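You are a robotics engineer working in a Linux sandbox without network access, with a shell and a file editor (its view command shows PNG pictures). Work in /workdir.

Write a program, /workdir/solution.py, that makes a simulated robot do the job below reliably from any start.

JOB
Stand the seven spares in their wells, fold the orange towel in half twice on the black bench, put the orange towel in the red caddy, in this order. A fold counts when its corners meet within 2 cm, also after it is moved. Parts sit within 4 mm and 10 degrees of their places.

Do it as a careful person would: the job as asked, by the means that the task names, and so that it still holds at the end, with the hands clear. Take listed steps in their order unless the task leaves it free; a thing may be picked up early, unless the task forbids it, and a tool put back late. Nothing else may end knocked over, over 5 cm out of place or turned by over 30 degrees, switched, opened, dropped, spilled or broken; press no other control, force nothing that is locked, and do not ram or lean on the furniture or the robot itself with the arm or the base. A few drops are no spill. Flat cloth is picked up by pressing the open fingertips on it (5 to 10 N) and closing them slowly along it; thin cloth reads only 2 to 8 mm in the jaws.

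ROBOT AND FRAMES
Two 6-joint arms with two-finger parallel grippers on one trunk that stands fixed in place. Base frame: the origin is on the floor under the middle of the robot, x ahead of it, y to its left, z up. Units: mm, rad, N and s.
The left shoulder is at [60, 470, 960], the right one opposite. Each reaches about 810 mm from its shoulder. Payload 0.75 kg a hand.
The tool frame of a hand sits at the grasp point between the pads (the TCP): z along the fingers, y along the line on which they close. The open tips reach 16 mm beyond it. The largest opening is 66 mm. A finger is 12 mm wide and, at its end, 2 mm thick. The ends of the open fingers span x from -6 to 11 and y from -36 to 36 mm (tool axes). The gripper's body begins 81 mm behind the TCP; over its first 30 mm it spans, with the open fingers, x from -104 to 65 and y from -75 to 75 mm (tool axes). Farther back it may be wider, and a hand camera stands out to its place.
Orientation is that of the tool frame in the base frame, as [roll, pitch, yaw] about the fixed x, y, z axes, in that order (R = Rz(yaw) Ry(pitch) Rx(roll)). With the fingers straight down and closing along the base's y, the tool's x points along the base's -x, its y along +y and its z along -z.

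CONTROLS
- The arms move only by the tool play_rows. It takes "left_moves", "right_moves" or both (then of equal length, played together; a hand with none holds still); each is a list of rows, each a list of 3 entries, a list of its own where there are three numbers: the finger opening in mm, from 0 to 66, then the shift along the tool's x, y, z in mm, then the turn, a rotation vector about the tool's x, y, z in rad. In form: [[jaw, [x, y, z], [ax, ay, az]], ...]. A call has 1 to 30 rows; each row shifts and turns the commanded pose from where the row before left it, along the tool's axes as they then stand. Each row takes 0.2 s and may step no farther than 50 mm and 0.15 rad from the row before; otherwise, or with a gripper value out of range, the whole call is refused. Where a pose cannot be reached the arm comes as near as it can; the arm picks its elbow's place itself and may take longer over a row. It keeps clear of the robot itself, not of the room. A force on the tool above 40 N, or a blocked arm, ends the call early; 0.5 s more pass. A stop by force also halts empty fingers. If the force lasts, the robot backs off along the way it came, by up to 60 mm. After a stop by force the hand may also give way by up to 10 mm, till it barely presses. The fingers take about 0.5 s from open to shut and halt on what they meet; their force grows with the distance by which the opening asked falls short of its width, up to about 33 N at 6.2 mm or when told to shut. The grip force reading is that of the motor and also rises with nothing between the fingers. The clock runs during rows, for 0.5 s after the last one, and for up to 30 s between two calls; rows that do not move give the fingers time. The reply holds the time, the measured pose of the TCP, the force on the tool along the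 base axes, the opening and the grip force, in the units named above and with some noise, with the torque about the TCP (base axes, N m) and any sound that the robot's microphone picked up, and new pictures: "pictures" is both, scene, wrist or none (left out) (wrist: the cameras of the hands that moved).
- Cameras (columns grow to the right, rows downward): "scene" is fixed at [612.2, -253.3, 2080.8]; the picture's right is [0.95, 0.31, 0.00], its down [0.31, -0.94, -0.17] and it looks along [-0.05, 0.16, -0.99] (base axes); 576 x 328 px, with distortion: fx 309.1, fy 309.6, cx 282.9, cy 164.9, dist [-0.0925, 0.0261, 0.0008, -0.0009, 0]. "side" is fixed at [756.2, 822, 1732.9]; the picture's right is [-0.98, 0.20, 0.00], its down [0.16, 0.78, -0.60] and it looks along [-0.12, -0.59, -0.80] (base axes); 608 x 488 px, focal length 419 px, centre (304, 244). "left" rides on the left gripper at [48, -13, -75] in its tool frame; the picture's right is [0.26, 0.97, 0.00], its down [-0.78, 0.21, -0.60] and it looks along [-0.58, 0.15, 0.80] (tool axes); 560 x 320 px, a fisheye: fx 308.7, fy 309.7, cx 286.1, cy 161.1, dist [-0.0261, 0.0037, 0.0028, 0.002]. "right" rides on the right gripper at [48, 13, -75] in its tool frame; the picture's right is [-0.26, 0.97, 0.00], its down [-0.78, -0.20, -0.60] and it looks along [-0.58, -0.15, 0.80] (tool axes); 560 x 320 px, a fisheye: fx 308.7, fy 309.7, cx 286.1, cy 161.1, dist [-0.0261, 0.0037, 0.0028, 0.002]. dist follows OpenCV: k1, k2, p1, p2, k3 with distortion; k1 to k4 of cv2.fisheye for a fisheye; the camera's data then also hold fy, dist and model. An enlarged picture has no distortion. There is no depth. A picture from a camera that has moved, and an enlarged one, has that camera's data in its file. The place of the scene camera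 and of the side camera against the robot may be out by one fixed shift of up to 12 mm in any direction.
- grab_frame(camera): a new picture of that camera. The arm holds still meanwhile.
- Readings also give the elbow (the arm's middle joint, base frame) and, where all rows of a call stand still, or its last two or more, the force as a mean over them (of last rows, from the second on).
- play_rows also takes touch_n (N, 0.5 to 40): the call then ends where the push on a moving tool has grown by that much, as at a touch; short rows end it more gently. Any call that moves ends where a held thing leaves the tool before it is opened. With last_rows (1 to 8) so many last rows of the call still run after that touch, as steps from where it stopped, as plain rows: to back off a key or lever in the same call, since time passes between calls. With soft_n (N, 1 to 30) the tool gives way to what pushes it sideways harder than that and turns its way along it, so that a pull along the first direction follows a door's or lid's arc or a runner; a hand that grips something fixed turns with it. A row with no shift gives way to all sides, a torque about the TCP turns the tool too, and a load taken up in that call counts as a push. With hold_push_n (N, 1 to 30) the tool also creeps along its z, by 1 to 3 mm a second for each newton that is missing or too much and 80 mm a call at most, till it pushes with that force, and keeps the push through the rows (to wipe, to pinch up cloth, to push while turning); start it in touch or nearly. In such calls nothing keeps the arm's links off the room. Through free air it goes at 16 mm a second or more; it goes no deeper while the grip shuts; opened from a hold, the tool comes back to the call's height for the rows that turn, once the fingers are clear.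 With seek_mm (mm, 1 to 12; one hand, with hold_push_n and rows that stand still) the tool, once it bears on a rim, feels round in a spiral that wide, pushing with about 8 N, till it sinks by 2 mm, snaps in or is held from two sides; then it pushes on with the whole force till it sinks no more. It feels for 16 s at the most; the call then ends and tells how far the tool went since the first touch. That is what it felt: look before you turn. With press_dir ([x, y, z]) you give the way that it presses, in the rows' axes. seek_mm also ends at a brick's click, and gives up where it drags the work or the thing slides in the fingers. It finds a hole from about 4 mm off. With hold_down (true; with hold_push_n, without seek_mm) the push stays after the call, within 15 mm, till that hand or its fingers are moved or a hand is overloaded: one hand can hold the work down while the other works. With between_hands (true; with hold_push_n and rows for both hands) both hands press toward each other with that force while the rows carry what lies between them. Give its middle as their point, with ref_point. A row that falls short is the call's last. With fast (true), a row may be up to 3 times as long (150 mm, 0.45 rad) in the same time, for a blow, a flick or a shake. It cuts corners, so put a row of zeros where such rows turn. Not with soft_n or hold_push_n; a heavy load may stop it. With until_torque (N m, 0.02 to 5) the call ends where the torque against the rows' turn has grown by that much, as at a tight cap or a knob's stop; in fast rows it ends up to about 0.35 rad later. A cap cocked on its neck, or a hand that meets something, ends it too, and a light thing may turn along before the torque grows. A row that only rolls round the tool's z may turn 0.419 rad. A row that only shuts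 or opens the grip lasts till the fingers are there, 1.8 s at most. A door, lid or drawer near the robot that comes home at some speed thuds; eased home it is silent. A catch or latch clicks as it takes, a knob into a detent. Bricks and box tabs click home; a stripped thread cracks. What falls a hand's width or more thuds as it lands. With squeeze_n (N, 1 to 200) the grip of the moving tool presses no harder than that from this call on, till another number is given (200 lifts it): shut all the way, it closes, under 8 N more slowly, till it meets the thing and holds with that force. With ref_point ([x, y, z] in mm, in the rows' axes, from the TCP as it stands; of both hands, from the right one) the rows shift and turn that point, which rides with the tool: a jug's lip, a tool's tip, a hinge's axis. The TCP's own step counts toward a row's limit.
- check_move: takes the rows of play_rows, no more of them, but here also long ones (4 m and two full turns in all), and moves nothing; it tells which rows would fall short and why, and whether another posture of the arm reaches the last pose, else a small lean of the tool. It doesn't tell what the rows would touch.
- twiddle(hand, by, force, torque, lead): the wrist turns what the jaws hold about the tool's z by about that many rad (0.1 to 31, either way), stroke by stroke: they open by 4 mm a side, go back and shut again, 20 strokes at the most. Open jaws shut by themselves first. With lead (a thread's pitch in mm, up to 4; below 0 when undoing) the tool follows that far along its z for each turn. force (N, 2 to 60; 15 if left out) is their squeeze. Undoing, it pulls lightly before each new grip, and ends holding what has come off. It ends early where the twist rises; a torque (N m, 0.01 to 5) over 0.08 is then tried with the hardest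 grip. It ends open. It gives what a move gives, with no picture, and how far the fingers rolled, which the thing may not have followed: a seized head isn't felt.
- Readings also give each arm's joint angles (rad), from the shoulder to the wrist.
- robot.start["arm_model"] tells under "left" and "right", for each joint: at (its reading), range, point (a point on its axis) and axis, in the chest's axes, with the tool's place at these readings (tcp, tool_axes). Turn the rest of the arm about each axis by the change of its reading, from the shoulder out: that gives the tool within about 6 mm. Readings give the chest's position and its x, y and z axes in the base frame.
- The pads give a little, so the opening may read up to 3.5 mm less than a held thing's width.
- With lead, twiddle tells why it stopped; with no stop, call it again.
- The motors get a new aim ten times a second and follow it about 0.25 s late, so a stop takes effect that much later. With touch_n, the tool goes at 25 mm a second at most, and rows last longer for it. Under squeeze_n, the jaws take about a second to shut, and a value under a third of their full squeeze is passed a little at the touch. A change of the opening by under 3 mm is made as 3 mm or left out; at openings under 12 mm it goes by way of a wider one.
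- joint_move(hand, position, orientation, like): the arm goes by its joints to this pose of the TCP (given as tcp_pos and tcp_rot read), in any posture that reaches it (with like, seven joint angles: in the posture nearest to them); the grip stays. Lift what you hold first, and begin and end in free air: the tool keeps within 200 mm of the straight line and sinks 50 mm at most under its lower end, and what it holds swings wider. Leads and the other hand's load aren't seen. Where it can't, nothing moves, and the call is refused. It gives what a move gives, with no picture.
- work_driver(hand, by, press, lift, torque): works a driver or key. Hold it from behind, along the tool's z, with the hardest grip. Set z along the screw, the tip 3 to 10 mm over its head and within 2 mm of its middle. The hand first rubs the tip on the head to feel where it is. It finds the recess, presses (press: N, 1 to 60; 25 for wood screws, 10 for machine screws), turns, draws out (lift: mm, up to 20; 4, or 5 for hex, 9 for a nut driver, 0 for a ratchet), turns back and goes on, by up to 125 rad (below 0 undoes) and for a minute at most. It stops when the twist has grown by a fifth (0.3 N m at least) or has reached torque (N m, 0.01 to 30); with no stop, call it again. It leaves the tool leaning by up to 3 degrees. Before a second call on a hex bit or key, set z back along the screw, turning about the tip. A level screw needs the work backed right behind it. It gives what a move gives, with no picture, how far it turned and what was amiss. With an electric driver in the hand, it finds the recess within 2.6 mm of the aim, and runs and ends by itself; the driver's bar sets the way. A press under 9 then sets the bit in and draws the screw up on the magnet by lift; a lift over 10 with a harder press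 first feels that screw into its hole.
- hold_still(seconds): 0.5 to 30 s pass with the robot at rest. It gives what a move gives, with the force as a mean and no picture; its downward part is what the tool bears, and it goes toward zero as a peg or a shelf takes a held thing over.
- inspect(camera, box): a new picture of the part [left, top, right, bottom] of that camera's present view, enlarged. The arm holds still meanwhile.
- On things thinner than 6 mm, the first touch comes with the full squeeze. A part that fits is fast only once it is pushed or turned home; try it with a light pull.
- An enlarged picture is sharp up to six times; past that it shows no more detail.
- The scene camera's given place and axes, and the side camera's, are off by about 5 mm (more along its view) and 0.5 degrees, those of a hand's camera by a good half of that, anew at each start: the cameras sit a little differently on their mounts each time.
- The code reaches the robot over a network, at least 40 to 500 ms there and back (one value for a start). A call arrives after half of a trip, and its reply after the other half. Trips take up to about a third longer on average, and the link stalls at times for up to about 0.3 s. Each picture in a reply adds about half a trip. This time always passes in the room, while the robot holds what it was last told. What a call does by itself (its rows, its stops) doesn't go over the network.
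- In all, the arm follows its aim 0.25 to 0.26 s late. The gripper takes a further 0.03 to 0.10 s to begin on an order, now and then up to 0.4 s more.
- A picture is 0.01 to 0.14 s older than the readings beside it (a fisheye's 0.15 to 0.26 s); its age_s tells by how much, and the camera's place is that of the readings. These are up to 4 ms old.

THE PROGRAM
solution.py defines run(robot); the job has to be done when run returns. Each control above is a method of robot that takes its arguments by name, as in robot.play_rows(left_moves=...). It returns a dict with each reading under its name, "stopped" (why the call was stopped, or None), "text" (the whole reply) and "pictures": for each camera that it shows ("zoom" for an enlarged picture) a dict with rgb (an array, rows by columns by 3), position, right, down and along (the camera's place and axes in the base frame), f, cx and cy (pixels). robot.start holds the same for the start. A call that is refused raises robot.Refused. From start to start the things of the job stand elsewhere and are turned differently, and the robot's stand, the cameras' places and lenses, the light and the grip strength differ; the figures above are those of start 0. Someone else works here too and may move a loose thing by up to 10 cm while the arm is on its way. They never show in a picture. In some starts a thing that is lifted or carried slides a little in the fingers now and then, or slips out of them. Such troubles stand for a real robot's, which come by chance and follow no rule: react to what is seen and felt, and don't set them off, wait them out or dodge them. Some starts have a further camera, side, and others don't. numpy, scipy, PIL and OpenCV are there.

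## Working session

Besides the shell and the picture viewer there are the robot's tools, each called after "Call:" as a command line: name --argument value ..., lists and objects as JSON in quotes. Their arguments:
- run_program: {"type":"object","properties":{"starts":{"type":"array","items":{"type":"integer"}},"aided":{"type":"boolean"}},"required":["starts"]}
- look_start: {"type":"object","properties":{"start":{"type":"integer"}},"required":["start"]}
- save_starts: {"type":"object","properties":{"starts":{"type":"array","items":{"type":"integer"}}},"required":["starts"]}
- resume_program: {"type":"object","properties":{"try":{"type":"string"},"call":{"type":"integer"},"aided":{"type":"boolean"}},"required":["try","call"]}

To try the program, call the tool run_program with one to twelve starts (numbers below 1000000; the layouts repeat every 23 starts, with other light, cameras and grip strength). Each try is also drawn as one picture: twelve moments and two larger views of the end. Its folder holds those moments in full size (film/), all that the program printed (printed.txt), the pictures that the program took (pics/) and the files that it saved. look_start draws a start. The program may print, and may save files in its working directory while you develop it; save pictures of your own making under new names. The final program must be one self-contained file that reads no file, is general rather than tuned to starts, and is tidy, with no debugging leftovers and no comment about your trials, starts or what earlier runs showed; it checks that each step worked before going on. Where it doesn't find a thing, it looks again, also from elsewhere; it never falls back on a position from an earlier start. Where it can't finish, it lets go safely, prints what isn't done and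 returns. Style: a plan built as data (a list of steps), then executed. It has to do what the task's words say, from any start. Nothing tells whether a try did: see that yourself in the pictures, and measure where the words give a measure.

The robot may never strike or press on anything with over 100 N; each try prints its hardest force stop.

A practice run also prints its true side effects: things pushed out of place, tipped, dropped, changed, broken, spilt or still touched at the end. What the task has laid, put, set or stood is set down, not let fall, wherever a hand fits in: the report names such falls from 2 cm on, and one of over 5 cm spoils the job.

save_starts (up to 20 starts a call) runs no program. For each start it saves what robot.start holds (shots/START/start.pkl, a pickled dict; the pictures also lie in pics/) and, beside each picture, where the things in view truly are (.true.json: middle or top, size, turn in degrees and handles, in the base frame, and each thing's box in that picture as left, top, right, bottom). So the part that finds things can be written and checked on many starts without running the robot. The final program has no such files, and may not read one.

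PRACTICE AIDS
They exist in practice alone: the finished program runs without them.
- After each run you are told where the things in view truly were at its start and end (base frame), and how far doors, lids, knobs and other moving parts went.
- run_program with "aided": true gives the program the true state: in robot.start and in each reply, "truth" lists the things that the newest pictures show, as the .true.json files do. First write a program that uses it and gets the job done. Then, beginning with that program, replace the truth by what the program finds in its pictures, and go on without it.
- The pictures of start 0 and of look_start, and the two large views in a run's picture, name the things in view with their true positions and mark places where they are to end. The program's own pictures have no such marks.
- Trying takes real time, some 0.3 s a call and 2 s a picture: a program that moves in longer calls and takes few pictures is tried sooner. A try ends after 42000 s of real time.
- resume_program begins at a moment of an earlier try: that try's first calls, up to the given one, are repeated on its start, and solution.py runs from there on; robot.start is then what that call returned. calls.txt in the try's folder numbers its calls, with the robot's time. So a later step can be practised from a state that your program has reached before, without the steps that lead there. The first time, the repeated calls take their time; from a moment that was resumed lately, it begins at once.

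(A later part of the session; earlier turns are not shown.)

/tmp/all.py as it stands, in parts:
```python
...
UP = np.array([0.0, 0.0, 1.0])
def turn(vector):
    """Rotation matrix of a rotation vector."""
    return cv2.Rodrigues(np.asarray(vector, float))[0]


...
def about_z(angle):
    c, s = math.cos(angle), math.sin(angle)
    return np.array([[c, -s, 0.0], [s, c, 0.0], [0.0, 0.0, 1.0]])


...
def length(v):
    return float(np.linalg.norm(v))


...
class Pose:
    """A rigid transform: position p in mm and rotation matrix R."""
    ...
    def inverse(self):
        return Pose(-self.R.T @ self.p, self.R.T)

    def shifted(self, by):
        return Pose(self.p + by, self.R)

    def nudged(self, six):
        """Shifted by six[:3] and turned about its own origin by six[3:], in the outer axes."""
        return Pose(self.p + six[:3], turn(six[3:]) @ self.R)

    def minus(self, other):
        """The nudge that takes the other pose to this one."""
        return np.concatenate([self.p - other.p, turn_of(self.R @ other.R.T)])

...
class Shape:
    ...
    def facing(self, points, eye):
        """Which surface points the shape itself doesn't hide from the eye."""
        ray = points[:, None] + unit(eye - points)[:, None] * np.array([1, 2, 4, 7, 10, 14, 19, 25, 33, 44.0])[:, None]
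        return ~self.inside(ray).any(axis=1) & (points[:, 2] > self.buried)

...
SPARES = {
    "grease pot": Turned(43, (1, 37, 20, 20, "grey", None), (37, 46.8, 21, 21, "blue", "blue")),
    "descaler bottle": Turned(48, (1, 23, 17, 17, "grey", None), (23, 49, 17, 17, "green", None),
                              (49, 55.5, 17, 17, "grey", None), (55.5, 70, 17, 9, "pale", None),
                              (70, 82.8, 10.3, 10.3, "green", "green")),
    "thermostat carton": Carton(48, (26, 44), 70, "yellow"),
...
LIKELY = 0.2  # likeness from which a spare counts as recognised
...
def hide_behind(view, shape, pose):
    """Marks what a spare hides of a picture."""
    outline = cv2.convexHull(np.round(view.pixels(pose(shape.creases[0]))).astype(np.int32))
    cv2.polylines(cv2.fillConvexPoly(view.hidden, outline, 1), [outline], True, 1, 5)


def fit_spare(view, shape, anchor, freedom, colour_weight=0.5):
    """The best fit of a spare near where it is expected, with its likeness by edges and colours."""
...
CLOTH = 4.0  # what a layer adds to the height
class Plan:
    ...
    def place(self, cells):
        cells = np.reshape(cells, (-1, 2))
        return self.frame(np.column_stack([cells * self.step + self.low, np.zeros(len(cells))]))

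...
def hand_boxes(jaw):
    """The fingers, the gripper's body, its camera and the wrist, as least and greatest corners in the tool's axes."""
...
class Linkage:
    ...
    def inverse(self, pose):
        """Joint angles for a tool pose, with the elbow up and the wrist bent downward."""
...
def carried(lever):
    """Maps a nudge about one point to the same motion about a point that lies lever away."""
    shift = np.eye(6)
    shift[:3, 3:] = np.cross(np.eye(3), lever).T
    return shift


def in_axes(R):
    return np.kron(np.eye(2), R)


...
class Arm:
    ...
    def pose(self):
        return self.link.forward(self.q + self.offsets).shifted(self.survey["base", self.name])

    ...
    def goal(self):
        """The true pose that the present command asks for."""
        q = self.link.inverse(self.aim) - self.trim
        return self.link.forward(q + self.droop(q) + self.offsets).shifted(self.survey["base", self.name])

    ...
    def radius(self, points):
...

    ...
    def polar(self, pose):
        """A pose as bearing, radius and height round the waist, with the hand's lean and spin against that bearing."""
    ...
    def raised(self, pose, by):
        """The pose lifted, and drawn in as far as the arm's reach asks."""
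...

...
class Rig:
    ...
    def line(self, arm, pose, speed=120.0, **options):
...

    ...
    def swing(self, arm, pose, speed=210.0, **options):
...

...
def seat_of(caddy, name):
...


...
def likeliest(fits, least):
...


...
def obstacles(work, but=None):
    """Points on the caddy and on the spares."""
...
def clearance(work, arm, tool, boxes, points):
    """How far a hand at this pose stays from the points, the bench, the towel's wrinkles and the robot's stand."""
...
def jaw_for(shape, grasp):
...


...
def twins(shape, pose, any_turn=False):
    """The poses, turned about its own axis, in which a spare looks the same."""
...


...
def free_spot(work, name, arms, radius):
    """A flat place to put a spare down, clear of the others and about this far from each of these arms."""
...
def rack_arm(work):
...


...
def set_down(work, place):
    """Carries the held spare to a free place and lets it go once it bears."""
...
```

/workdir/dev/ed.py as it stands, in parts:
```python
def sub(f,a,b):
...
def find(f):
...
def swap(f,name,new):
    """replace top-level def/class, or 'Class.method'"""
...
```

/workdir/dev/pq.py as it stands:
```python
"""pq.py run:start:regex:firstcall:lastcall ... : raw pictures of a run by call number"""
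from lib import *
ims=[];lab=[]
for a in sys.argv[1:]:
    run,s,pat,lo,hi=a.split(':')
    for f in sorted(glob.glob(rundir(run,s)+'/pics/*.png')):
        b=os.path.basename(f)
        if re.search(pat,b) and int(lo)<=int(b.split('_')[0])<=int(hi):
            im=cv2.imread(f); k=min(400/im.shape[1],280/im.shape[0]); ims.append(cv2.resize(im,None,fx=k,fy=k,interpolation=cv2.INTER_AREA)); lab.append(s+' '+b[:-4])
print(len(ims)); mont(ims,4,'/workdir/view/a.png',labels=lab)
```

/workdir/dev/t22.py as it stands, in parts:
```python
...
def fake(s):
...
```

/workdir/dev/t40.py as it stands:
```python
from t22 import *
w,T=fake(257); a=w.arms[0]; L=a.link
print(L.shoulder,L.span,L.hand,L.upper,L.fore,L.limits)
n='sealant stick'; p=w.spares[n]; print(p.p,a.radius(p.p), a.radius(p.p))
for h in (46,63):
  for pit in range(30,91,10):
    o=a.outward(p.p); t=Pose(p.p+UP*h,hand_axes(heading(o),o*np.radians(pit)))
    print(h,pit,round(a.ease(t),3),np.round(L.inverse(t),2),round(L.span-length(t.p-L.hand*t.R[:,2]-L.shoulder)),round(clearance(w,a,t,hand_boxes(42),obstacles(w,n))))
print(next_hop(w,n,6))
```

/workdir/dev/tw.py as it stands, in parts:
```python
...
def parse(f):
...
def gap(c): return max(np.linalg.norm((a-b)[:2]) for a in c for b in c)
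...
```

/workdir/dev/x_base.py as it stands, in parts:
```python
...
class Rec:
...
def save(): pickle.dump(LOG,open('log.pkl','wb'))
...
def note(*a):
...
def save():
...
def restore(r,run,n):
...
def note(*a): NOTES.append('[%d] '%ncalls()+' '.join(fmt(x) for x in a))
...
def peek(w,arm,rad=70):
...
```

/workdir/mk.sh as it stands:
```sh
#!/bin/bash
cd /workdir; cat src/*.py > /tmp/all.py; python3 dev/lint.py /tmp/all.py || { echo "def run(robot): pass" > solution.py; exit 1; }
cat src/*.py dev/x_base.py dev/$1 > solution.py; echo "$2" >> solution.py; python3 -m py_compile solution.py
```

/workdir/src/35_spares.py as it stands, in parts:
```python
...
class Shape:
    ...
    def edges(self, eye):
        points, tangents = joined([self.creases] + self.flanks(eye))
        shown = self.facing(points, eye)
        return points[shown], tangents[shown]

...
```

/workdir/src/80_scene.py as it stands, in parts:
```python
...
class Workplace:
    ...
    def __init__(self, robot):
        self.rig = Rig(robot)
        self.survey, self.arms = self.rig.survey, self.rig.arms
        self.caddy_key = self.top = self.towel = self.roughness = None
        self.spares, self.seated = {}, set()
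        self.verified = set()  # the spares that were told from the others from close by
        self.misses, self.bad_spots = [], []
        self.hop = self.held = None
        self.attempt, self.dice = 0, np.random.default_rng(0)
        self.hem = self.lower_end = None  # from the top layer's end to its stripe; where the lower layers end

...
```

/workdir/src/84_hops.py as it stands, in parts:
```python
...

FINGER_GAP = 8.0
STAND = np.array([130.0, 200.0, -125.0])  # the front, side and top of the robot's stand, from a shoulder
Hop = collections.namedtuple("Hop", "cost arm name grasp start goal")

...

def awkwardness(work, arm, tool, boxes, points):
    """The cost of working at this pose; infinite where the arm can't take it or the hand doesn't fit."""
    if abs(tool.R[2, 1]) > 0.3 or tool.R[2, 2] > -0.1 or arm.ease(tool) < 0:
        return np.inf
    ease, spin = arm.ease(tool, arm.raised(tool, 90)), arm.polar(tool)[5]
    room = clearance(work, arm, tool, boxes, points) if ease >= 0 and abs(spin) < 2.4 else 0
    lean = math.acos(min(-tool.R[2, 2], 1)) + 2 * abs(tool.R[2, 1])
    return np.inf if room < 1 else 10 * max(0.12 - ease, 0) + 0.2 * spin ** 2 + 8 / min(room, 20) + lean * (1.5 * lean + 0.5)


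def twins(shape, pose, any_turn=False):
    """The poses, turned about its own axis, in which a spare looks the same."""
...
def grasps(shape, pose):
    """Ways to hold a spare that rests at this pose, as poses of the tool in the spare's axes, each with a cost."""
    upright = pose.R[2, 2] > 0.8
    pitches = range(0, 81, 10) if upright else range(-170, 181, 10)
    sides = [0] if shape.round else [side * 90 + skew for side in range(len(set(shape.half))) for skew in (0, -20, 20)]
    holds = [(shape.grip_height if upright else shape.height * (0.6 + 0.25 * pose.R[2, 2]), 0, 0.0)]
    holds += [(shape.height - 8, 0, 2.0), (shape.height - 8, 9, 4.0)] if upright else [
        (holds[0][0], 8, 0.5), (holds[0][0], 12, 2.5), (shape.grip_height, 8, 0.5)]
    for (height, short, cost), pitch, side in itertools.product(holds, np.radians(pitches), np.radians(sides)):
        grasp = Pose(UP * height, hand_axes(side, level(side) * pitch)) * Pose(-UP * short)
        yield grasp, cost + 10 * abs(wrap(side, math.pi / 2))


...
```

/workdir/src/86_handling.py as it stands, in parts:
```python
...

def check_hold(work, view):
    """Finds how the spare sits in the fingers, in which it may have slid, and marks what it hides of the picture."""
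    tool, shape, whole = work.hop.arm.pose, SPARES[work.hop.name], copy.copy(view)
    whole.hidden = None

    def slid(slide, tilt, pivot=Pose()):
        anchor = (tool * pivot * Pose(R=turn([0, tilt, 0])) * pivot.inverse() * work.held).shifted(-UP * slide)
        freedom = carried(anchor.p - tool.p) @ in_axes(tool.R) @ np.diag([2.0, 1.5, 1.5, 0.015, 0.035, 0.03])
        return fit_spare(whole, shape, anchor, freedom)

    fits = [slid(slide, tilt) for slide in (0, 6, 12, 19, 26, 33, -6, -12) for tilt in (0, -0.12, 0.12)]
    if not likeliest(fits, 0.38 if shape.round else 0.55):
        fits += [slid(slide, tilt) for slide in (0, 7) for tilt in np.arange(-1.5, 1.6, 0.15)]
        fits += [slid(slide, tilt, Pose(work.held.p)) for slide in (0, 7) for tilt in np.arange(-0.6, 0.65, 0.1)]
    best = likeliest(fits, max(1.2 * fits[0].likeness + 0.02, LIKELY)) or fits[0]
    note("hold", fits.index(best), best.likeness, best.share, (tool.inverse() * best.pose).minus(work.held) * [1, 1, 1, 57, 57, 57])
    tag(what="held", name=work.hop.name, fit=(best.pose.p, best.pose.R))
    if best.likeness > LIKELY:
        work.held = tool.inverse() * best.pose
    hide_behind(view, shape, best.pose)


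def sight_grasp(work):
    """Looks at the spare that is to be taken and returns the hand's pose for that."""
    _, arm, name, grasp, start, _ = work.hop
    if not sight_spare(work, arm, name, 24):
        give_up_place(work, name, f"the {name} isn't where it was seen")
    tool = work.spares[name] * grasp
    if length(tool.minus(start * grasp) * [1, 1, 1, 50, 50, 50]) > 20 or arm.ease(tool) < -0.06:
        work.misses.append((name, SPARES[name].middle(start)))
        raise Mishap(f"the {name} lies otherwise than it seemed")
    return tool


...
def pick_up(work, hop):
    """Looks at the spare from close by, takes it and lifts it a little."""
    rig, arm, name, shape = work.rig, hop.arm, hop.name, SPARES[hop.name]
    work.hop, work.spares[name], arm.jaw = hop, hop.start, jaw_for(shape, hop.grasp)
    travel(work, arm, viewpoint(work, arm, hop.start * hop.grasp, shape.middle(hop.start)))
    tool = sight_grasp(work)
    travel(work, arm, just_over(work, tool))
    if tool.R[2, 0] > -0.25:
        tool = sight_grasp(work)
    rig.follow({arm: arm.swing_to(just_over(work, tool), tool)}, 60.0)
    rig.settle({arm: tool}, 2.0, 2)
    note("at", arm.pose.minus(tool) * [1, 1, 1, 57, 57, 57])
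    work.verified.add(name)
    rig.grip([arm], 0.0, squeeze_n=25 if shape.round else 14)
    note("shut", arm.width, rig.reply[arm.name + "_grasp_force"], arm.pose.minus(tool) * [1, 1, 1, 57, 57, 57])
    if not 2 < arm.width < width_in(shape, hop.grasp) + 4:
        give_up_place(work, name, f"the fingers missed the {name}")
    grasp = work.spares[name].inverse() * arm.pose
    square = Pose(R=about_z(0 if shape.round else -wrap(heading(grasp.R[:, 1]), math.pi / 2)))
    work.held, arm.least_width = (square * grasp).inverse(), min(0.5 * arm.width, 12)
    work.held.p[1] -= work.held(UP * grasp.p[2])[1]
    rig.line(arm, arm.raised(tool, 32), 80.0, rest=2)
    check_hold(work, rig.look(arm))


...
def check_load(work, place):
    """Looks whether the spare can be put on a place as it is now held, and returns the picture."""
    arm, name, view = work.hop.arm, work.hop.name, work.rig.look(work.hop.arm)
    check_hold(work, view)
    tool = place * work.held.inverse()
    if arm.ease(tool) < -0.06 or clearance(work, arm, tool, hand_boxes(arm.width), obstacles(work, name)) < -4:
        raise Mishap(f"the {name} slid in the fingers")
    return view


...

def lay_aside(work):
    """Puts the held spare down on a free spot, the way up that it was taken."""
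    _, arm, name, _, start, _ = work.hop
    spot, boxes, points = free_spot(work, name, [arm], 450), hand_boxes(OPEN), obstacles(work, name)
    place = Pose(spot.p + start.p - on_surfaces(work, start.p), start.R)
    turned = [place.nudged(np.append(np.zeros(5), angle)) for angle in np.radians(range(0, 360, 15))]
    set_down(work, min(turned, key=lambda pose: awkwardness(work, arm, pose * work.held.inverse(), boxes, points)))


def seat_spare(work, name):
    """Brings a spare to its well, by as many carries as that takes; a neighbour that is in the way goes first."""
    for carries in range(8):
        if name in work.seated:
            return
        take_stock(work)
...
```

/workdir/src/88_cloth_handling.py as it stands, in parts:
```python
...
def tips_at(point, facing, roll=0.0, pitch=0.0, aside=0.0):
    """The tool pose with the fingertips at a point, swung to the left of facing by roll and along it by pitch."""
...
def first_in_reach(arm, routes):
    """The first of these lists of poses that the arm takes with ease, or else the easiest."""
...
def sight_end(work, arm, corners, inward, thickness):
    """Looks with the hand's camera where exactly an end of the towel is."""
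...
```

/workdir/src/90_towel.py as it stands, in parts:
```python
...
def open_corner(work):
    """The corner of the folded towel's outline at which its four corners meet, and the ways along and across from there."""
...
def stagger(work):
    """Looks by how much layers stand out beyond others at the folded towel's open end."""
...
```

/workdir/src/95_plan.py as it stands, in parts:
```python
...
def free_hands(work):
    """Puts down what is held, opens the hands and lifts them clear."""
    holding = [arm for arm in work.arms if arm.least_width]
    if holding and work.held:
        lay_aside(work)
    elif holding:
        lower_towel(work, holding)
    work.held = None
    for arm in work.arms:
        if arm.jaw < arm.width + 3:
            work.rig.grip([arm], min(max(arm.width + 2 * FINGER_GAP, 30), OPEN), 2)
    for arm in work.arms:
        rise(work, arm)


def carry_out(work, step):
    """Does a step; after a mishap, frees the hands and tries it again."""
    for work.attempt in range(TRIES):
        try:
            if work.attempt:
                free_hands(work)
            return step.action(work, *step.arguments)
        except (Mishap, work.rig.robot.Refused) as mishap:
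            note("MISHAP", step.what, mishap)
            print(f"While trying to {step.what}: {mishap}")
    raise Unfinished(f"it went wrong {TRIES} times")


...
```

```bash
cd /workdir/dev && python3 - <<'E'
from ed import *
swap('86','check_hold','''
def check_hold(work, view):
    """Finds how the spare sits in the fingers, in which it may have slid, and marks what it hides of the picture."""
    tool, shape, whole = work.hop.arm.pose, SPARES[work.hop.name], copy.copy(view)
    whole.hidden = None

    def slid(slide, tilt, pivot=Pose(), hold=work.held):
        anchor = (tool * pivot * Pose(R=turn([0, tilt, 0])) * pivot.inverse() * hold).shifted(-UP * slide)
        freedom = carried(anchor.p - tool.p) @ in_axes(tool.R) @ np.diag([2.0, 1.5, 1.5, 0.015, 0.035, 0.03])
        return fit_spare(whole, shape, anchor, freedom)

    def odds(fit):
        turned = min(length(fit.pose.minus(tool * hold)[3:]) for hold in (work.held, work.as_taken))
        return fit.likeness + 0.02 if fit is fits[0] else fit.likeness / (1.1 + 0.6 * min(turned, 0.7))

    fits = [slid(slide, tilt) for slide in (0, 3, 6, 12, 19, 26, 33, -6, -12) for tilt in (0, -0.12, 0.12)]
    fits += [slid(slide, 0, hold=work.as_taken) for slide in (-3, 0, 3, 6, 9)]
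    if not likeliest(fits, 0.38 if shape.round else 0.55):
        fits += [slid(slide, tilt) for slide in (0, 7) for tilt in np.arange(-1.5, 1.6, 0.15)]
        fits += [slid(slide, tilt, Pose(work.held.p)) for slide in (0, 7) for tilt in np.arange(-0.6, 0.65, 0.1)]
    best = max(fits, key=odds)
    note("hold", fits.index(best), best.likeness, best.share, (tool.inverse() * best.pose).minus(work.held) * [1, 1, 1, 57, 57, 57])
    tag(what="held", name=work.hop.name, fit=(best.pose.p, best.pose.R))
    if best.likeness > LIKELY:
        work.held = tool.inverse() * best.pose
    hide_behind(view, shape, best.pose)
''')
sub('86','''    work.held.p[1] -= work.held(UP * grasp.p[2])[1]
''','''    work.held.p[1] -= work.held(UP * grasp.p[2])[1]
    work.as_taken = work.held
''')
sub('80','self.hop = self.held = None','self.hop = self.held = self.as_taken = None')
sub('35','''        shown = self.facing(points, eye)
        return points[shown], tangents[shown]''','''        shown = self.facing(points, eye)
        return (points[shown], tangents[shown]) if shown.any() else (points, tangents)''')
swap('86','lay_aside','''
def lay_aside(work):
    """Puts the held spare down on a free spot: upright, unless it has turned too far in the fingers."""
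    arm, name, shape = work.hop.arm, work.hop.name, SPARES[work.hop.name]
    spot, boxes, points = free_spot(work, name, [arm], 450), hand_boxes(jaw_for(shape, work.hop.grasp)), obstacles(work, name)
    places = [twin for rests in shape.stances.values() for rest in rests for angle in np.radians(range(0, 360, 15))
              for twin in twins(shape, spot * Pose(R=about_z(angle)) * rest)]

    def cost(place):
        tool = place * work.held.inverse()
        return min(awkwardness(work, arm, tool, boxes, points), 100 + 50 * (tool.R[2, 2] - arm.ease(tool))) - 10 * place.R[2, 2]

    set_down(work, min(places, key=cost))
''')
swap('84','awkwardness','''
def awkwardness(work, arm, tool, boxes, points):
    """The cost of working at this pose; infinite where the arm can't take it or the hand doesn't fit."""
    if abs(tool.R[2, 1]) > 0.3 or tool.R[2, 2] > -0.1 or arm.ease(tool) < LEAST_EASE:
        return np.inf
    ease, spin = arm.ease(tool, arm.raised(tool, 90)), arm.polar(tool)[5]
    room = clearance(work, arm, tool, boxes, points) if ease >= LEAST_EASE and abs(spin) < 2.4 else 0
    lean = math.acos(min(-tool.R[2, 2], 1)) + 2 * abs(tool.R[2, 1])
    strain = 10 * max(0.12 - ease, 0) + (5 - 300 * ease) * (ease < 0)
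    return np.inf if room < 1 else strain + 0.2 * spin ** 2 + 8 / min(room, 20) + lean * (1.5 * lean + 0.5)
''')
sub('84','FINGER_GAP = 8.0\n','FINGER_GAP = 8.0\nLEAST_EASE = -0.06  # a pose this close to the arm\'s limits is a last resort\n')
sub('84','pitches = range(0, 81, 10) if upright','pitches = [*range(0, 81, 10), 45, 55] if upright')
sub('84','(shape.height - 8, 9, 4.0)] if','(shape.height - 8, 9, 4.0), (shape.height - 7, 12, 8.0)] if')
sub('86','> 20 or arm.ease(tool) < -0.06:','> 20 or arm.ease(tool) < LEAST_EASE - 0.02:')
sub('86','if arm.ease(tool) < -0.06 or clearance','if arm.ease(tool) < LEAST_EASE - 0.02 or clearance')
sub('95','except (Mishap, work.rig.robot.Refused) as mishap:','except (Mishap, ValueError, cv2.error, work.rig.robot.Refused) as mishap:')
E
python3 t40.py | tail -1 | cut -c1-100; python3 t22.py 257 1094 259 0 3
```

```text
Hop(cost=np.float64(14.058934379000867), arm=<lib.Arm object at 0x7fce76f58590>, name='sealant stick
257 6s  | gre l20:2 r40:4 | des l20:2 r20:2 | the l20:2 r20:6 | dra l20:2 r20:3 | ano l20:2 r20:2 | sea l55:14 r20:2 | lam l20:2 r20:3
1094 9s  | gre l10:1 r20:2 r20:2 r20:2 | des l10:1 r40:4 | the l10:1 r30:8 | dra l20:3 r20:3 | ano l10:1 r20:2 | sea l10:1 r20:2 | lam l10:1 r20:3
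259 7s  | gre l0:1 r0:2 | des l0:1 r0:1 | the l55:8 r0:2 | dra l0:1 r0:2 | ano l0:1 r0:1 | sea l0:1 r0:1 | lam l0:1 r0:2
0 6s  | gre l10:1 r20:3 | des l40:3 r10:1 | the l10:1 r10:5 | dra l10:1 r10:3 | ano l10:1 r10:1 | sea l10:1 r10:2 | lam l10:1 r10:3
3 7s  | gre l0:1 r0:2 | des l0:1 r0:1 | the l30:5 r0:1 | dra l20:2 r0:2 | ano l0:1 r0:1 | sea l0:1 r0:1 | lam l0:1 r0:2
```

```bash
cd /workdir/dev && cat > t43.py <<'E'
from t22 import *
out=[]
for d in sorted(glob.glob('/workdir/shots/*')):
    s=int(d.split('/')[-1])
    try: w,T=fake(s)
    except Exception as e: continue
    r=rack_arm(w); g=seat_of(w.caddy,'grease pot').p
    out.append((s,round(min(a.radius(g) for a in w.arms)),round(max(min(a.radius(p.p) for a in w.arms) for p in w.spares.values())),len(w.arms),round(g[2])))
print(len(out)); print(sorted(out,key=lambda o:-o[1])[:10]); print(sorted(out,key=lambda o:-o[2])[:10]); print([o for o in out if o[3]<2])
E
python3 t43.py
```

```text
173
[(1094, 738, 650, 2, 746), (1079, 700, 557, 1, 754), (1056, 684, 656, 1, 748), (44, 684, 656, 1, 750), (1148, 683, 656, 1, 748), (136, 683, 656, 1, 752), (159, 683, 656, 1, 753), (257, 681, 744, 2, 748), (10, 658, 481, 2, 750), (102, 658, 481, 2, 738)]
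[(21, 604, 789, 1, 745), (257, 681, 744, 2, 748), (1018, 551, 703, 2, 739), (1041, 551, 703, 2, 739), (1064, 551, 703, 2, 752), (1087, 551, 703, 2, 752), (259, 551, 703, 2, 737), (29, 551, 703, 2, 753), (6, 551, 703, 2, 748), (1008, 552, 698, 2, 747)]
[(1056, 684, 656, 1, 748), (1079, 700, 557, 1, 754), (1148, 683, 656, 1, 748), (136, 683, 656, 1, 752), (159, 683, 656, 1, 753), (21, 604, 789, 1, 745), (44, 684, 656, 1, 750)]
```

```bash
cd /workdir/dev && ls ../runs/083_start254/pics | grep png | tail -32 | tr '\n' ' '; python3 pq.py '83:254:zoom|right:575:700'
```

```text
586_scene.png 587_zoom.png 588_scene.png 589_zoom.png 591_right.png 597_scene.png 598_zoom.png 600_right.png 606_scene.png 607_zoom.png 608_zoom.png 609_scene.png 610_zoom.png 612_right.png 619_right.png 630_scene.png 631_zoom.png 632_scene.png 633_zoom.png 635_right.png 641_scene.png 642_zoom.png 644_right.png 650_scene.png 651_zoom.png 653_right.png 655_right.png 657_right.png 661_right.png 665_right.png 667_right.png 669_right.png 24
```

View /workdir/view/a.png

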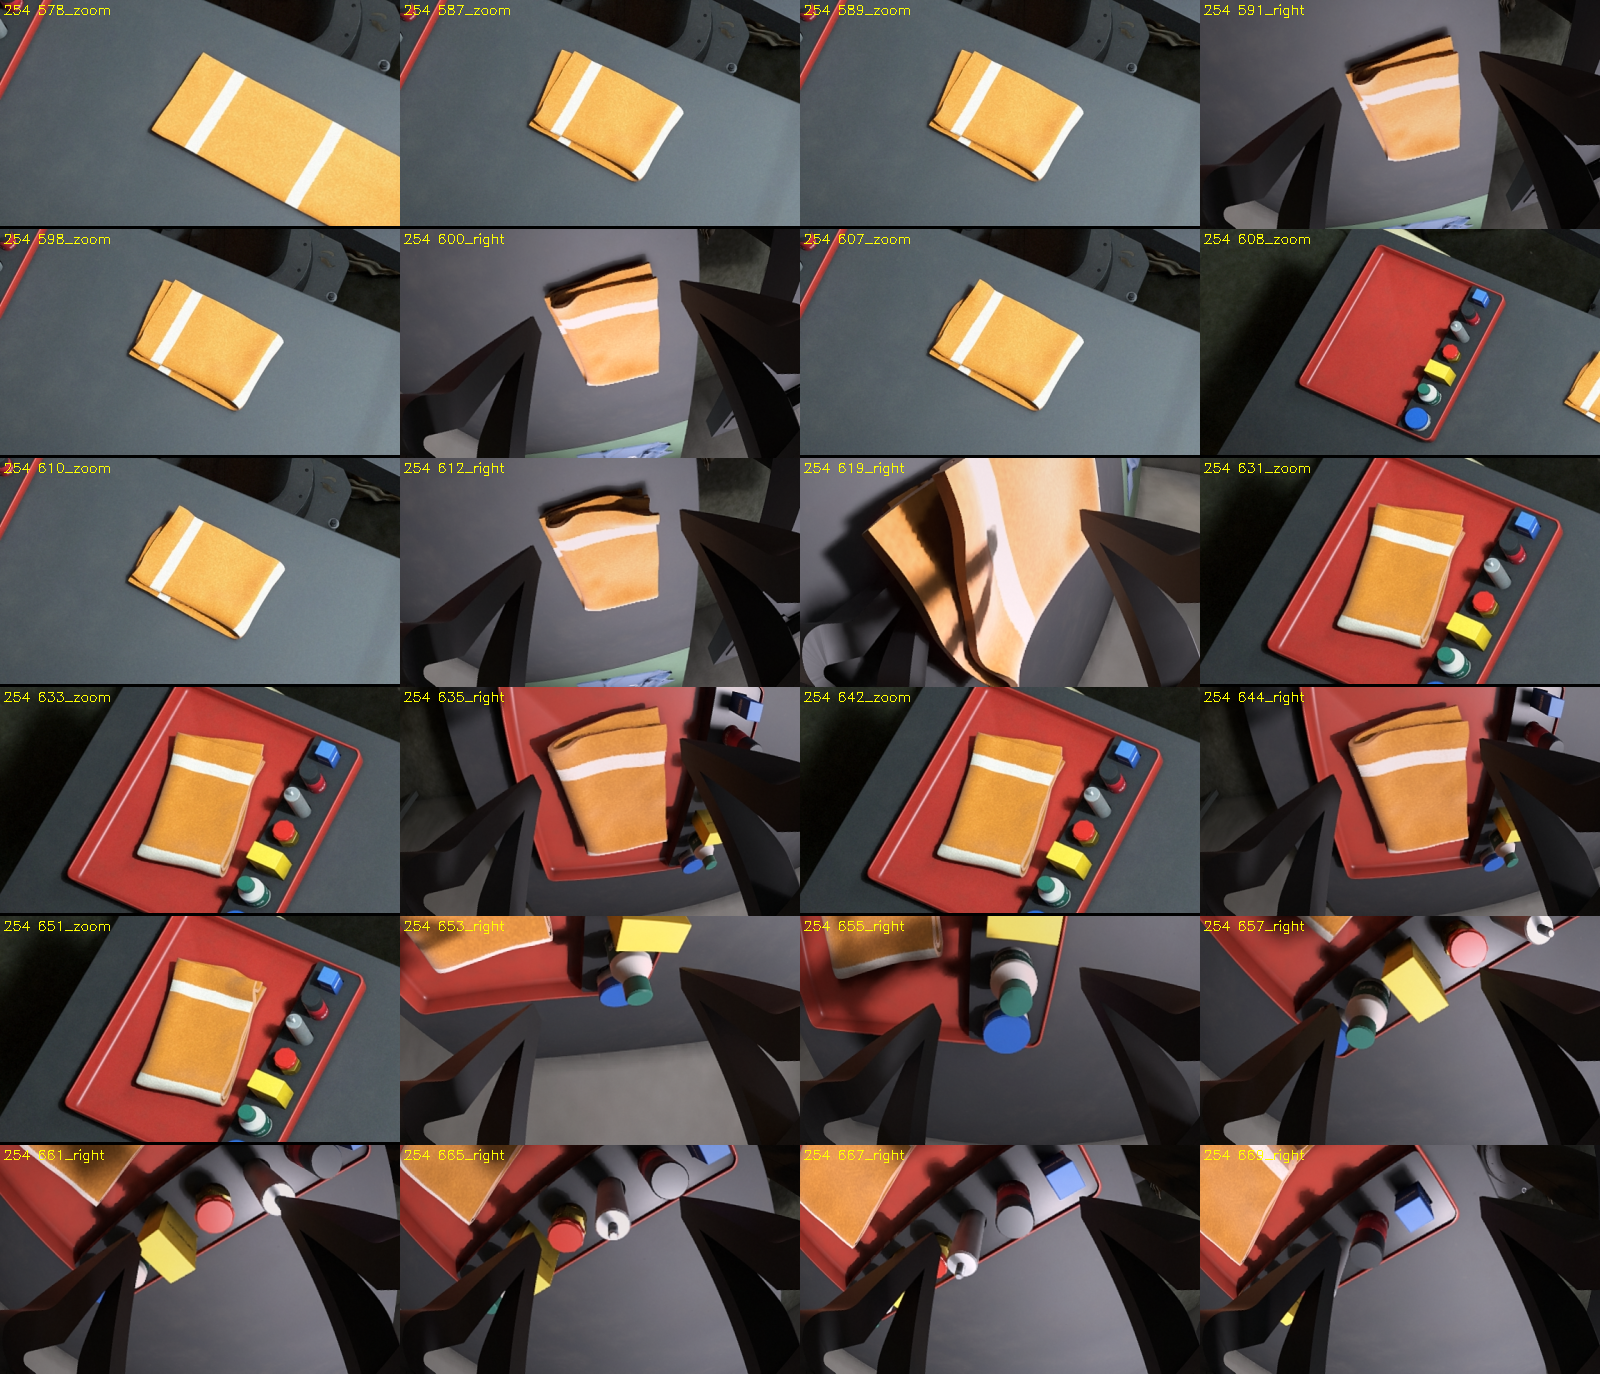

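```bash
cd /workdir/dev && cat > tw5.py <<'E'
from tw import *
lo=int(sys.argv[1]); A=[]
for f in sorted(glob.glob('/workdir/runs/*/notes.txt')):
    n=f.split('/')[3]
    if int(n[:3])<lo: continue
    R=parse(f)
    if 's2' not in R: continue
    c=R['s2']; d=[np.linalg.norm(c[i]-c[j]) for i,j in ((0,1),(3,2),(0,3),(1,2))]; p=[np.linalg.norm((c[i]-c[j])[:2]) for i,j in ((0,1),(3,2),(0,3),(1,2))]; A.append((max(d),max(p),gap(c)))
    if max(d)>float(sys.argv[2]): print(n,np.array(d),np.array(p),'z',c[[0,3,2],2]-c[1,2],R['sg'])
A=np.array(A); print(len(A),(A>20).sum(0))
E
python3 tw5.py 64 20
```

```text
064_start127 [ 7. 12. 16. 21.] [ 4. 12.  8.  7.] z [ 5. 19. 20.] [18, 14, 12, 18, 14, 14]
064_start146 [ 6. 16. 11. 21.] [ 4. 15.  8. 12.] z [ 5. 12. 17.] [14, 10, 12, 8]
067_start151 [ 6. 20.  8. 29.] [ 2. 11.  5.  9.] z [ 6. 12. 28.] [16, 14, 8, 15, 9]
067_start158 [ 6. 29.  8. 39.] [ 3. 14.  5. 15.] z [ 5. 11. 36.] [16, 12, 16, 8]
068_start144 [ 7. 13.  9. 21.] [ 4. 10.  5.  6.] z [ 6. 13. 20.] [6, 8]
068_start156 [ 7. 17. 21. 19.] [ 4. 17. 19.  5.] z [ 6. 15. 18.] [15, 11, 16]
068_start162 [ 5. 15. 13. 20.] [ 1. 14. 12. 12.] z [ 5. 11. 16.] [10, 12]
078_start201 [ 6. 14. 11. 23.] [ 4. 13.  7. 12.] z [ 5. 14. 19.] [12, 16, 16, 11]
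078_start218 [17. 13.  9. 20.] [16. 12.  5.  9.] z [ 6. 13. 18.] [14, 8, 12]
078_start219 [ 6. 13.  9. 21.] [ 0. 11.  6.  5.] z [ 6. 13. 20.] [6, 8]
079_start225 [ 6. 17. 22. 19.] [ 2. 16. 21.  6.] z [ 6. 13. 18.] [14, 12, 10]
079_start230 [ 7. 29. 26. 20.] [ 5. 29. 23. 11.] z [ 5. 16. 17.] [16, 12, 15]
079_start234 [ 6. 20. 19. 18.] [ 2. 19. 18.  4.] z [ 6. 13. 18.] [16, 12, 15]
082_start237 [ 6. 14.  7. 22.] [ 1. 13.  3. 13.] z [ 6. 12. 18.] [16, 10, 12]
082_start238 [24.  8. 29. 14.] [24.  3. 29.  6.] z [ 6.  6. 13.] [0, 6]
082_start242 [35.  8. 27. 18.] [34.  3. 27. 11.] z [ 6.  7. 14.] [1, 0]
082_start243 [28.  8. 24. 22.] [27.  4. 23. 10.] z [ 6. 13. 20.] [2, 6]
082_start245 [24.  7. 13. 14.] [23.  6. 13.  4.] z [ 7.  9. 13.] [0, 0]
082_start246 [17.  8. 18. 20.] [16.  6. 17.  9.] z [ 6. 12. 18.] [10, 10]
59 [19  6  8]
```

```bash
cd /workdir/dev && python3 tw.py 67 79 0 | cut -c1-175
```

```text
67/138 4.60,4.30 f1 -3,0 -2,0 | f2 -3,2 -8,-5 -5,7 | s1 -3,5 -7,2 -6,9 | end -1,1 -6,5 5,5 =11 [12, 6, 6] [3, 3]
67/151 4.60,4.30 f1 -1,0 -3,2 | f2 -4,3 0,-8 -6,8 | s1 -6,1 -7,-3 -12,8 | end 1,2 -4,2 6,7 =11 [16, 14, 8, 15, 9] [3, 3]
67/153 4.10,4.30 f1 -2,-2 -4,0 | f2 -4,1 -7,-6 -10,6 | s1 -4,1 -7,-6 -10,6 | end -3,1 -9,5 -1,8 =10 [8, 6] [3, -1]
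67/155 4.20,4.60 f1 -5,1 -4,2 | f2 -5,3 -5,3 -2,12 | s1 -3,5 -3,6 -2,13 | end -1,1 -3,2 6,2 =9 [12, 10, 8] [3, 3]
67/157 4.10,4.30 f1 -2,-1 -6,-2 | f2 -2,0 -3,-7 -1,6 | s1 -2,0 -3,-7 -1,6 | end 0,1 -6,0 4,4 =11 [6, 4] [1, 3]
67/158 4.00,4.00 f1 -3,-1 -5,0 | f2 -5,2 -13,-7 -11,9 | s1 -7,0 -15,-6 -13,9 | end 3,1 0,5 14,4 =15 [16, 12, 16, 8] [3, 3]
67/160 3.80,4.10 f1 -1,-2 -3,1 | f2 -2,2 -3,0 -2,9 | s1 -2,2 -3,0 -2,9 | end 0,0 -4,-4 3,-5 =7 [8, 7] [-2, 3]
68/144 4.10,4.10 f1 -1,-2 -5,-2 | f2 -3,0 -3,-1 0,5 | s1 -3,0 -3,-1 0,5 | end -4,-1 -9,-3 1,-6 =10 [6, 8] [1, 1]
68/152 4.30,4.50 f1 -3,-2 -6,-1 | f2 -5,1 -7,-7 -10,8 | s1 -5,0 -6,-7 -10,5 | end 1,-1 -9,-5 4,1 =14 [15, 10, 14] [1, 3]
68/156 4.00,4.60 f1 -7,1 -3,2 | f2 -8,6 -2,-5 -4,14 | s1 -6,9 -2,1 -5,17 | end 3,2 -12,-9 4,-3 =19 [15, 11, 16] [3, 3]
68/162 4.10,4.30 f1 -2,-1 -4,1 | f2 -4,1 -10,-6 -10,8 | s1 -4,1 -10,-6 -10,8 | end -1,0 -7,10 7,10 =14 [10, 12] [3, 3]
68/164 3.90,4.20 f1 12,-10 -8,-9 | f2 9,-8 -2,-5 -2,-1 | s1 9,-8 -2,-5 -2,-1 | end -8,-13 -8,-4 -3,-2 =15 [-3, 0] [3, 3]
68/168 3.70,4.00 f1 -4,1 -5,0 | f2 -5,4 -1,-8 -3,11 | s1 -4,6 1,-3 -5,11 | end 2,3 -9,-6 5,1 =16 [14, 10, 14] [1, 3]
68/171 4.20,4.20 f1 -1,-1 -4,1 | f2 -3,2 -7,-4 -7,8 | s1 -3,2 -7,2 -7,7 | end -1,0 -5,0 2,-1 =7 [11, 6, 4] [3, 3]
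68/173 3.80,4.60 f1 -3,-1 -3,-1 | f2 -3,0 -7,0 -3,7 | s1 -3,0 -7,0 -3,7 | end -3,0 -10,1 -4,-2 =10 [4, 1] [3, 3]
68/177 4.00,4.00 f1 -3,-2 -5,-1 | f2 -4,2 -7,-2 -4,9 | s1 -4,2 -7,-2 -4,9 | end 1,-1 -8,1 5,-1 =13 [10, 12] [3, 3]
78/201 3.80,4.10 f1 -4,0 -11,0 | f2 -5,3 0,2 2,15 | s1 -4,7 0,7 1,16 | end -1,4 -1,-3 12,-2 =14 [12, 16, 16, 11] [-7, 3]
78/213 4.10,4.60 f1 -5,-1 -4,1 | f2 -5,2 -8,-3 -6,7 | s1 -5,2 -8,-3 -6,7 | end -3,3 -9,4 3,5 =12 [10, 12] [3, 3]
78/214 4.00,5.00 f1 -2,-3 -4,0 | f2 -4,-1 -5,-2 -3,5 | s1 -4,-1 -5,-2 -3,5 | end -5,-4 -10,-3 1,0 =11 [6, 8] [0, 3]
78/215 3.90,4.20 f1 -2,-1 -3,0 | f2 -3,2 -7,-6 -7,7 | s1 -3,2 -7,-6 -7,7 | end -3,-3 -10,-1 2,1 =12 [9, 10] [3, 3]
78/216 4.60,4.30 f1 -3,-1 -4,-1 | f2 -3,1 -4,-1 -2,7 | s1 -3,1 -4,-1 -2,7 | end 1,1 -2,0 5,-1 =7 [7, 6] [2, 3]
78/217 4.20,4.20 f1 -1,-2 -3,-2 | f2 -2,-1 -2,-2 -2,4 | s1 -2,-1 -2,-2 -2,4 | end -2,-4 -4,-7 4,-5 =8 [4, 6] [1, 3]
78/218 4.10,3.70 f1 -3,-1 -10,0 | f2 -4,1 -5,-6 -5,9 | s1 -4,1 -5,-2 -7,6 | end -12,-11 -17,-9 -5,-8 =19 [14, 8, 12] [0, -11]
78/219 4.20,4.20 f1 -2,-2 -5,-1 | f2 -3,1 -8,-1 -4,7 | s1 -3,1 -8,-1 -4,7 | end 0,0 -6,1 5,-2 =11 [6, 8] [0, 3]
78/220 4.40,4.40 f1 -2,-1 -3,-1 | f2 -3,0 -2,-6 -3,5 | s1 -3,3 -4,2 -5,9 | end 0,0 -5,4 4,3 =9 [12, 8, 8] [3, 3]
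78/221 3.70,4.00 f1 -2,-1 -12,-1 | f2 -5,3 2,-10 -2,8 | s1 -6,5 1,-6 -3,9 | end 1,2 -8,-11 7,-4 =17 [12, 8, 12] [2, 2]
78/222 4.10,4.40 f1 -2,0 -5,1 | f2 -4,2 -2,-7 -1,6 | s1 -4,2 -2,-7 -1,6 | end 0,1 -11,-8 3,-6 =14 [10, 12] [3, 3]
78/223 3.60,4.00 f1 -5,-3 -5,-1 | f2 -5,2 -7,4 -3,10 | s1 -5,2 -7,4 -3,10 | end -1,2 -2,2 5,-1 =8 [4, 8] [-8, 3]
79/224 4.20,4.20 f1 -3,-1 -7,-2 | f2 -3,1 -4,0 -3,10 | s1 -4,5 -4,5 -4,11 | end -1,3 -6,4 4,4 =10 [12, 10, 10] [0, 3]
79/225 4.00,4.40 f1 -1,-1 -3,5 | f2 -3,5 -4,-12 -3,5 | s1 -4,5 -4,-9 -4,8 | end 2,0 -17,-8 -1,-6 =21 [14, 12, 10] [3, 3]
79/226 4.20,4.20 f1 -2,-2 -2,-1 | f2 -3,2 -6,0 -3,9 | s1 -3,2 -6,0 -3,9 | end -2,1 -7,3 2,-2 =10 [7, 8] [3, 2]
79/227 4.30,4.60 f1 -2,-1 -5,0 | f2 -4,2 -3,-5 -3,10 | s1 -4,1 -4,-2 -6,9 | end -5,-2 -12,-7 -3,-1 =14 [10, 8, 4] [3, -7]
79/229 4.00,4.00 f1 -1,0 -9,3 | f2 -3,4 -2,-6 -4,10 | s1 -3,2 -2,-3 -6,7 | end -1,-6 -7,-8 7,-1 =16 [14, 7, 12] [2, 3]
79/230 10.90,4.40 f1 -3,3 16,2 | f2 -5,6 5,-16 -10,8 | s1 -5,6 6,-10 -10,9 | end 2,5 -13,-13 4,10 =29 [16, 12, 15] [-2, 3]
79/232 3.90,4.20 f1 -2,-1 -12,-1 | f2 -3,1 -4,-1 -2,12 | s1 -2,5 -3,5 -3,14 | end 1,0 -3,1 6,-3 =10 [11, 12, 7] [0, 3]
79/233 3.90,4.00 f1 -2,-1 -5,2 | f2 -4,3 -4,-5 -5,11 | s1 -4,5 -2,0 -5,11 | end 1,0 -6,-3 6,2 =13 [15, 10, 14] [3, 3]
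79/234 4.00,6.80 f1 -1,2 -4,2 | f2 -2,3 -3,-10 -3,8 | s1 -2,1 -3,-9 -4,7 | end 2,0 -15,-5 4,-1 =19 [16, 12, 15] [2, 3]
79/235 3.80,4.10 f1 -3,0 -8,-1 | f2 -4,3 3,0 0,18 | s1 -5,-3 2,-7 -2,7 | end -15,-2 -16,-14 0,-7 =21 [16, 8, 13] [-8, 3]
79/236 4.00,4.20 f1 -4,0 -3,-1 | f2 -5,2 -8,3 -4,12 | s1 -5,2 -8,3 -4,12 | end -2,0 -5,4 5,2 =10 [8, 6] [2, 3]
39 [10. 12. 15. 19.] [16. 17. 19. 19. 19. 21. 21. 29.]
```

```bash
cd /workdir/dev && python3 tw.py 82 82 0 | cut -c1-175; grep -E "STEP|ck|squared" ../runs/067_start158/notes.txt | tail -8 | cut -c1-150; ls ../runs/067_start158/ck* ../runs/067_start151/ck* | tr '\n' ' ' | sed 's#../runs/##g' | tail -c 700; sed -n 70,140p x_base.py
```

```text
82/237 3.80,4.60 f1 -2,1 -11,0 | f2 -3,2 -8,-5 -8,11 | s1 -2,5 -6,1 -8,11 | end 1,0 -1,2 12,4 =13 [16, 10, 12] [0, 3]
82/238 4.00,7.10 f1 23,-6 -3,-7 | f2 21,-9 -1,-4 1,-1 | s1 21,-9 -1,-4 1,-1 | end -5,-23 1,5 4,4 =29 [0, 6] [3, 3]
82/239 3.90,4.70 f1 -3,0 -4,-1 | f2 -3,0 -3,-2 -4,8 | s1 -3,0 -3,-2 -4,8 | end 0,0 -5,-4 7,1 =13 [6, 6] [3, 3]
82/240 4.00,4.60 f1 -2,-1 -4,3 | f2 -4,2 -5,-16 -7,2 | s1 -3,5 -5,-11 -9,4 | end 2,1 -16,-6 0,1 =19 [16, 14, 13, 13, 13] [1, 3]
82/241 4.00,4.40 f1 1,-5 -8,-3 | f2 -3,0 -5,-1 -3,6 | s1 -3,0 -5,-1 -3,6 | end 0,-1 -2,-2 4,-4 =6 [4, 3] [3, 3]
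82/242 3.70,4.20 f1 26,-14 -6,-11 | f2 21,-16 -2,-5 1,-3 | s1 21,-16 -2,-5 1,-3 | end -20,-28 -7,-4 -8,-7 =34 [1, 0] [1, -1]
82/243 3.50,8.00 f1 26,-8 -5,-10 | f2 21,-11 4,-5 9,-4 | s1 21,-11 4,-5 9,-4 | end -4,-27 4,-5 7,-7 =27 [2, 6] [1, -2]
82/244 3.60,3.90 f1 -3,-4 -12,-4 | f2 -4,0 -3,-12 -5,5 | s1 -4,3 -3,-6 -7,8 | end 1,0 -11,-8 3,-2 =15 [12, 8, 10] [3, 3]
82/245 3.90,4.40 f1 19,-10 -4,-12 | f2 16,-12 8,-8 7,-6 | s1 16,-12 8,-8 7,-6 | end -7,-22 -2,-10 -1,-4 =23 [0, 0] [3, 1]
82/246 3.70,4.40 f1 14,-11 -10,-9 | f2 9,-9 2,2 5,7 | s1 9,-9 2,2 5,7 | end -9,-13 3,-1 9,-1 =22 [10, 10] [1, 3]
82/247 4.00,4.40 f1 -2,-1 -3,1 | f2 -3,1 -2,-1 0,7 | s1 -3,1 -2,-1 0,7 | end -4,1 -6,-7 4,-4 =10 [10, 11] [1, 3]
82/248 4.20,4.80 f1 -2,-1 -3,0 | f2 -3,2 -8,-2 -3,8 | s1 -2,2 -6,1 -3,7 | end -3,0 -8,2 6,1 =14 [12, 6, 13] [2, 3]
12 [13. 17. 24. 29.] [14. 15. 19. 22. 23. 27. 29. 34.]
[548] STEP fold the towel in half across
[570] STEP square the towel's corners
[577] squared 13 [ 1.5 -1.1 -0.9]
[581] STEP put the towel in the caddy
[604] STEP square the towel's corners in the caddy
[611] squared 13 [-1.1 -0.6 -0.7]
[615] STEP check that the spares still stand in their wells
[629] seat sealant stick True 0.53 1.00 1.27 [-0.1  0.6  0.4 -1.1  1.3 -0. ]
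_start151/ck304.pkl 067_start151/ck36.pkl 067_start151/ck365.pkl 067_start151/ck4.pkl 067_start151/ck428.pkl 067_start151/ck492.pkl 067_start151/ck512.pkl 067_start151/ck537.pkl 067_start151/ck559.pkl 067_start151/ck579.pkl 067_start151/ck602.pkl 067_start151/ck613.pkl 067_start151/ck632.pkl 067_start151/ck7.pkl 067_start158/ck106.pkl 067_start158/ck175.pkl 067_start158/ck260.pkl 067_start158/ck3.pkl 067_start158/ck323.pkl 067_start158/ck34.pkl 067_start158/ck384.pkl 067_start158/ck446.pkl 067_start158/ck505.pkl 067_start158/ck525.pkl 067_start158/ck548.pkl 067_start158/ck570.pkl 067_start158/ck581.pkl 067_start158/ck6.pkl 067_start158/ck604.pkl 067_start158/ck615.pkl 067_start158/ck634.pkl BASE=[0]
def checkpoint(w,label=''):
    n=ncalls()
    with open(f'ck{n}.pkl','wb') as f: _P(f).dump(w)
    note('CHECKPOINT',n,label)
def restore(r,run,n):
    class U(pickle.Unpickler):
        def persistent_load(s,i): return r if i=='ROBOT' else globals()[i]
    w=U(open(f'/workdir/runs/{run}/ck{n}.pkl','rb')).load(); BASE[0]=n
    for k,v in vars(Workplace(types.SimpleNamespace(start=start_of(run)))).items(): vars(w).setdefault(k,v)
    return w
def start_of(run):
    d=dict(pickle.load(open('/workdir/shots/0/start.pkl','rb'))); return d
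def note(*a): NOTES.append('[%d] '%ncalls()+' '.join(fmt(x) for x in a))
def show(w,p,rad=100):
    if globals().get('SHOW') and 'side' in w.rig.lenses: xzoom(w.rig.robot,'side',w.rig.lenses['side'],p,rad); tag(what='show')
_ft=find_towel
def find_towel(w):
    v=_ft(w); globals().get('SHOW')==2 and tag(what='show'); t=truths(LOG[-1][2]).get('orange towel')
    if t and (t['lies_open']<.94 or len(w.seated)==7):
        c=np.array(t['own_corners']); note('TRUE',(c-[0,0,w.bench]).astype(int).tolist(),t['lies_open'],'gaps',[round(length((c[i]-c[j])[:2])) for i,j in((0,1),(2,3),(1,2),(0,3),(0,2),(1,3))])
    return v
def peek(w,arm,rad=70):
    if globals().get('SHOW'):
        show(w,arm.pose(UP*16),rad); tr(w,arm); w.rig.look(arm); tag(what='show')
def tr(w,arm=None):
    t=truths(LOG[-1][2]).get('orange towel')
    if t and arm: note('true in tool',arm.pose.inverse()(t['own_corners']).round().astype(int).tolist(),arm.width)
    elif t:
        c=np.array(t['own_corners']); note('true',(c-[0,0,w.bench]).astype(int).tolist(),t['lies_open'],'gaps',[round(length((c[i]-c[j])[:2])) for i,j in((0,1),(2,3),(1,2),(0,3),(0,2),(1,3))])
def variant(*V):
    f='/workdir/dev/counter'; i=int(open(f).read()); open(f,'w').write(str(i+1)); globals().update(V[i%len(V)]); note('VARIANT',V[i%len(V)])
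def by_clock(table):
    """pick the run dir whose checkpoint matches the resumed state"""
    def f(robot):
        import glob
        for d in sorted(glob.glob('/workdir/runs/%s_*'%table[0])):
            for l in open(d+'/notes.txt').read().split('STEP ')[table[1]:table[1]+1]:
                m=re.search(r'CHECKPOINT (\d+)',l)
                if m and d.endswith('start%d'%table[2][int(open('/workdir/dev/counter').read())%len(table[2])]):
                    i=int(open('/workdir/dev/counter').read()); open('/workdir/dev/counter','w').write(str(i+1))
                    note('RESUMED',d,m[1]); return os.path.basename(d),int(m[1]),table[1]
    return f

_ss=sight_spare
def sight_spare(work,arm,name,reach):
    pose=work.spares[name]; best=_ss(work,arm,name,reach)
    tag(what="sight", name=name, fit=best and (best.pose.p, best.pose.R))
    note("sight", name, best and (best.likeness, best.share, work.spares[name].minus(pose) * [1, 1, 1, 57, 57, 57]))
    return best
def match(*cands):
    """cands: (run dir, call, plan index); picks the one whose checkpoint has the resumed state's readings"""
    def f(robot):
        def miss(c):
            w=restore(Rec(robot),c[0],c[1]); LOG.pop(); return abs(w.rig.reply['clock']-robot.start['clock'])
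        c=min(cands,key=miss); print('RESUMED',c,round(miss(c))); return c
    return f
```

```bash
cd /workdir && cat > dev/y4.py <<'E'
import traceback
def pat(work, arm, edge, inward, depth, low):
    rig, arm.jaw = work.rig, 0.0
    high, over, down = first_in_reach(arm, (
        [tips_at(edge + depth * inward + height * UP, inward, 0, pitch) for height in (130, 60, low)]
        for pitch in np.arange(0.1, 0.8, 0.04)))
    rig.swing(arm, high); rig.line(arm, over); peek(work,arm)
    rig.line(arm, arm.goal.nudged(down.minus(arm.pose)), 30.0, rest=2, touching=True)
    note('pat', arm.pose.p-down.p, arm.force); peek(work,arm)
    rig.line(arm, over, 60.); peek(work,arm); rig.line(arm,high)
def run(robot):
    r=Rec(robot)
    try:
        run_,n,first=RESUME(robot) if callable(RESUME) else RESUME; w=restore(r,run_,n)
        for depth,side,low in PATS:
            stagger(w); corner, inward, aside = open_corner(w)
            arm, corners = rack_arm(w), np.array([corner, corner + aside * w.towel.widths.mean()])
            edge = sight_end(w, arm, corners, inward, 4 * CLOTH)[0] + side * aside
            pat(w,arm,edge,inward,depth,low)
        stagger(w)
    except Exception: note(traceback.format_exc()); print(traceback.format_exc()[-90:])
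    finally: save()
E
./mk.sh y4.py "SHOW=1; PATS=[(14,14,18),(35,16,18)]; RESUME=('067_start158',615,15)"
```

```text
(no output)
```

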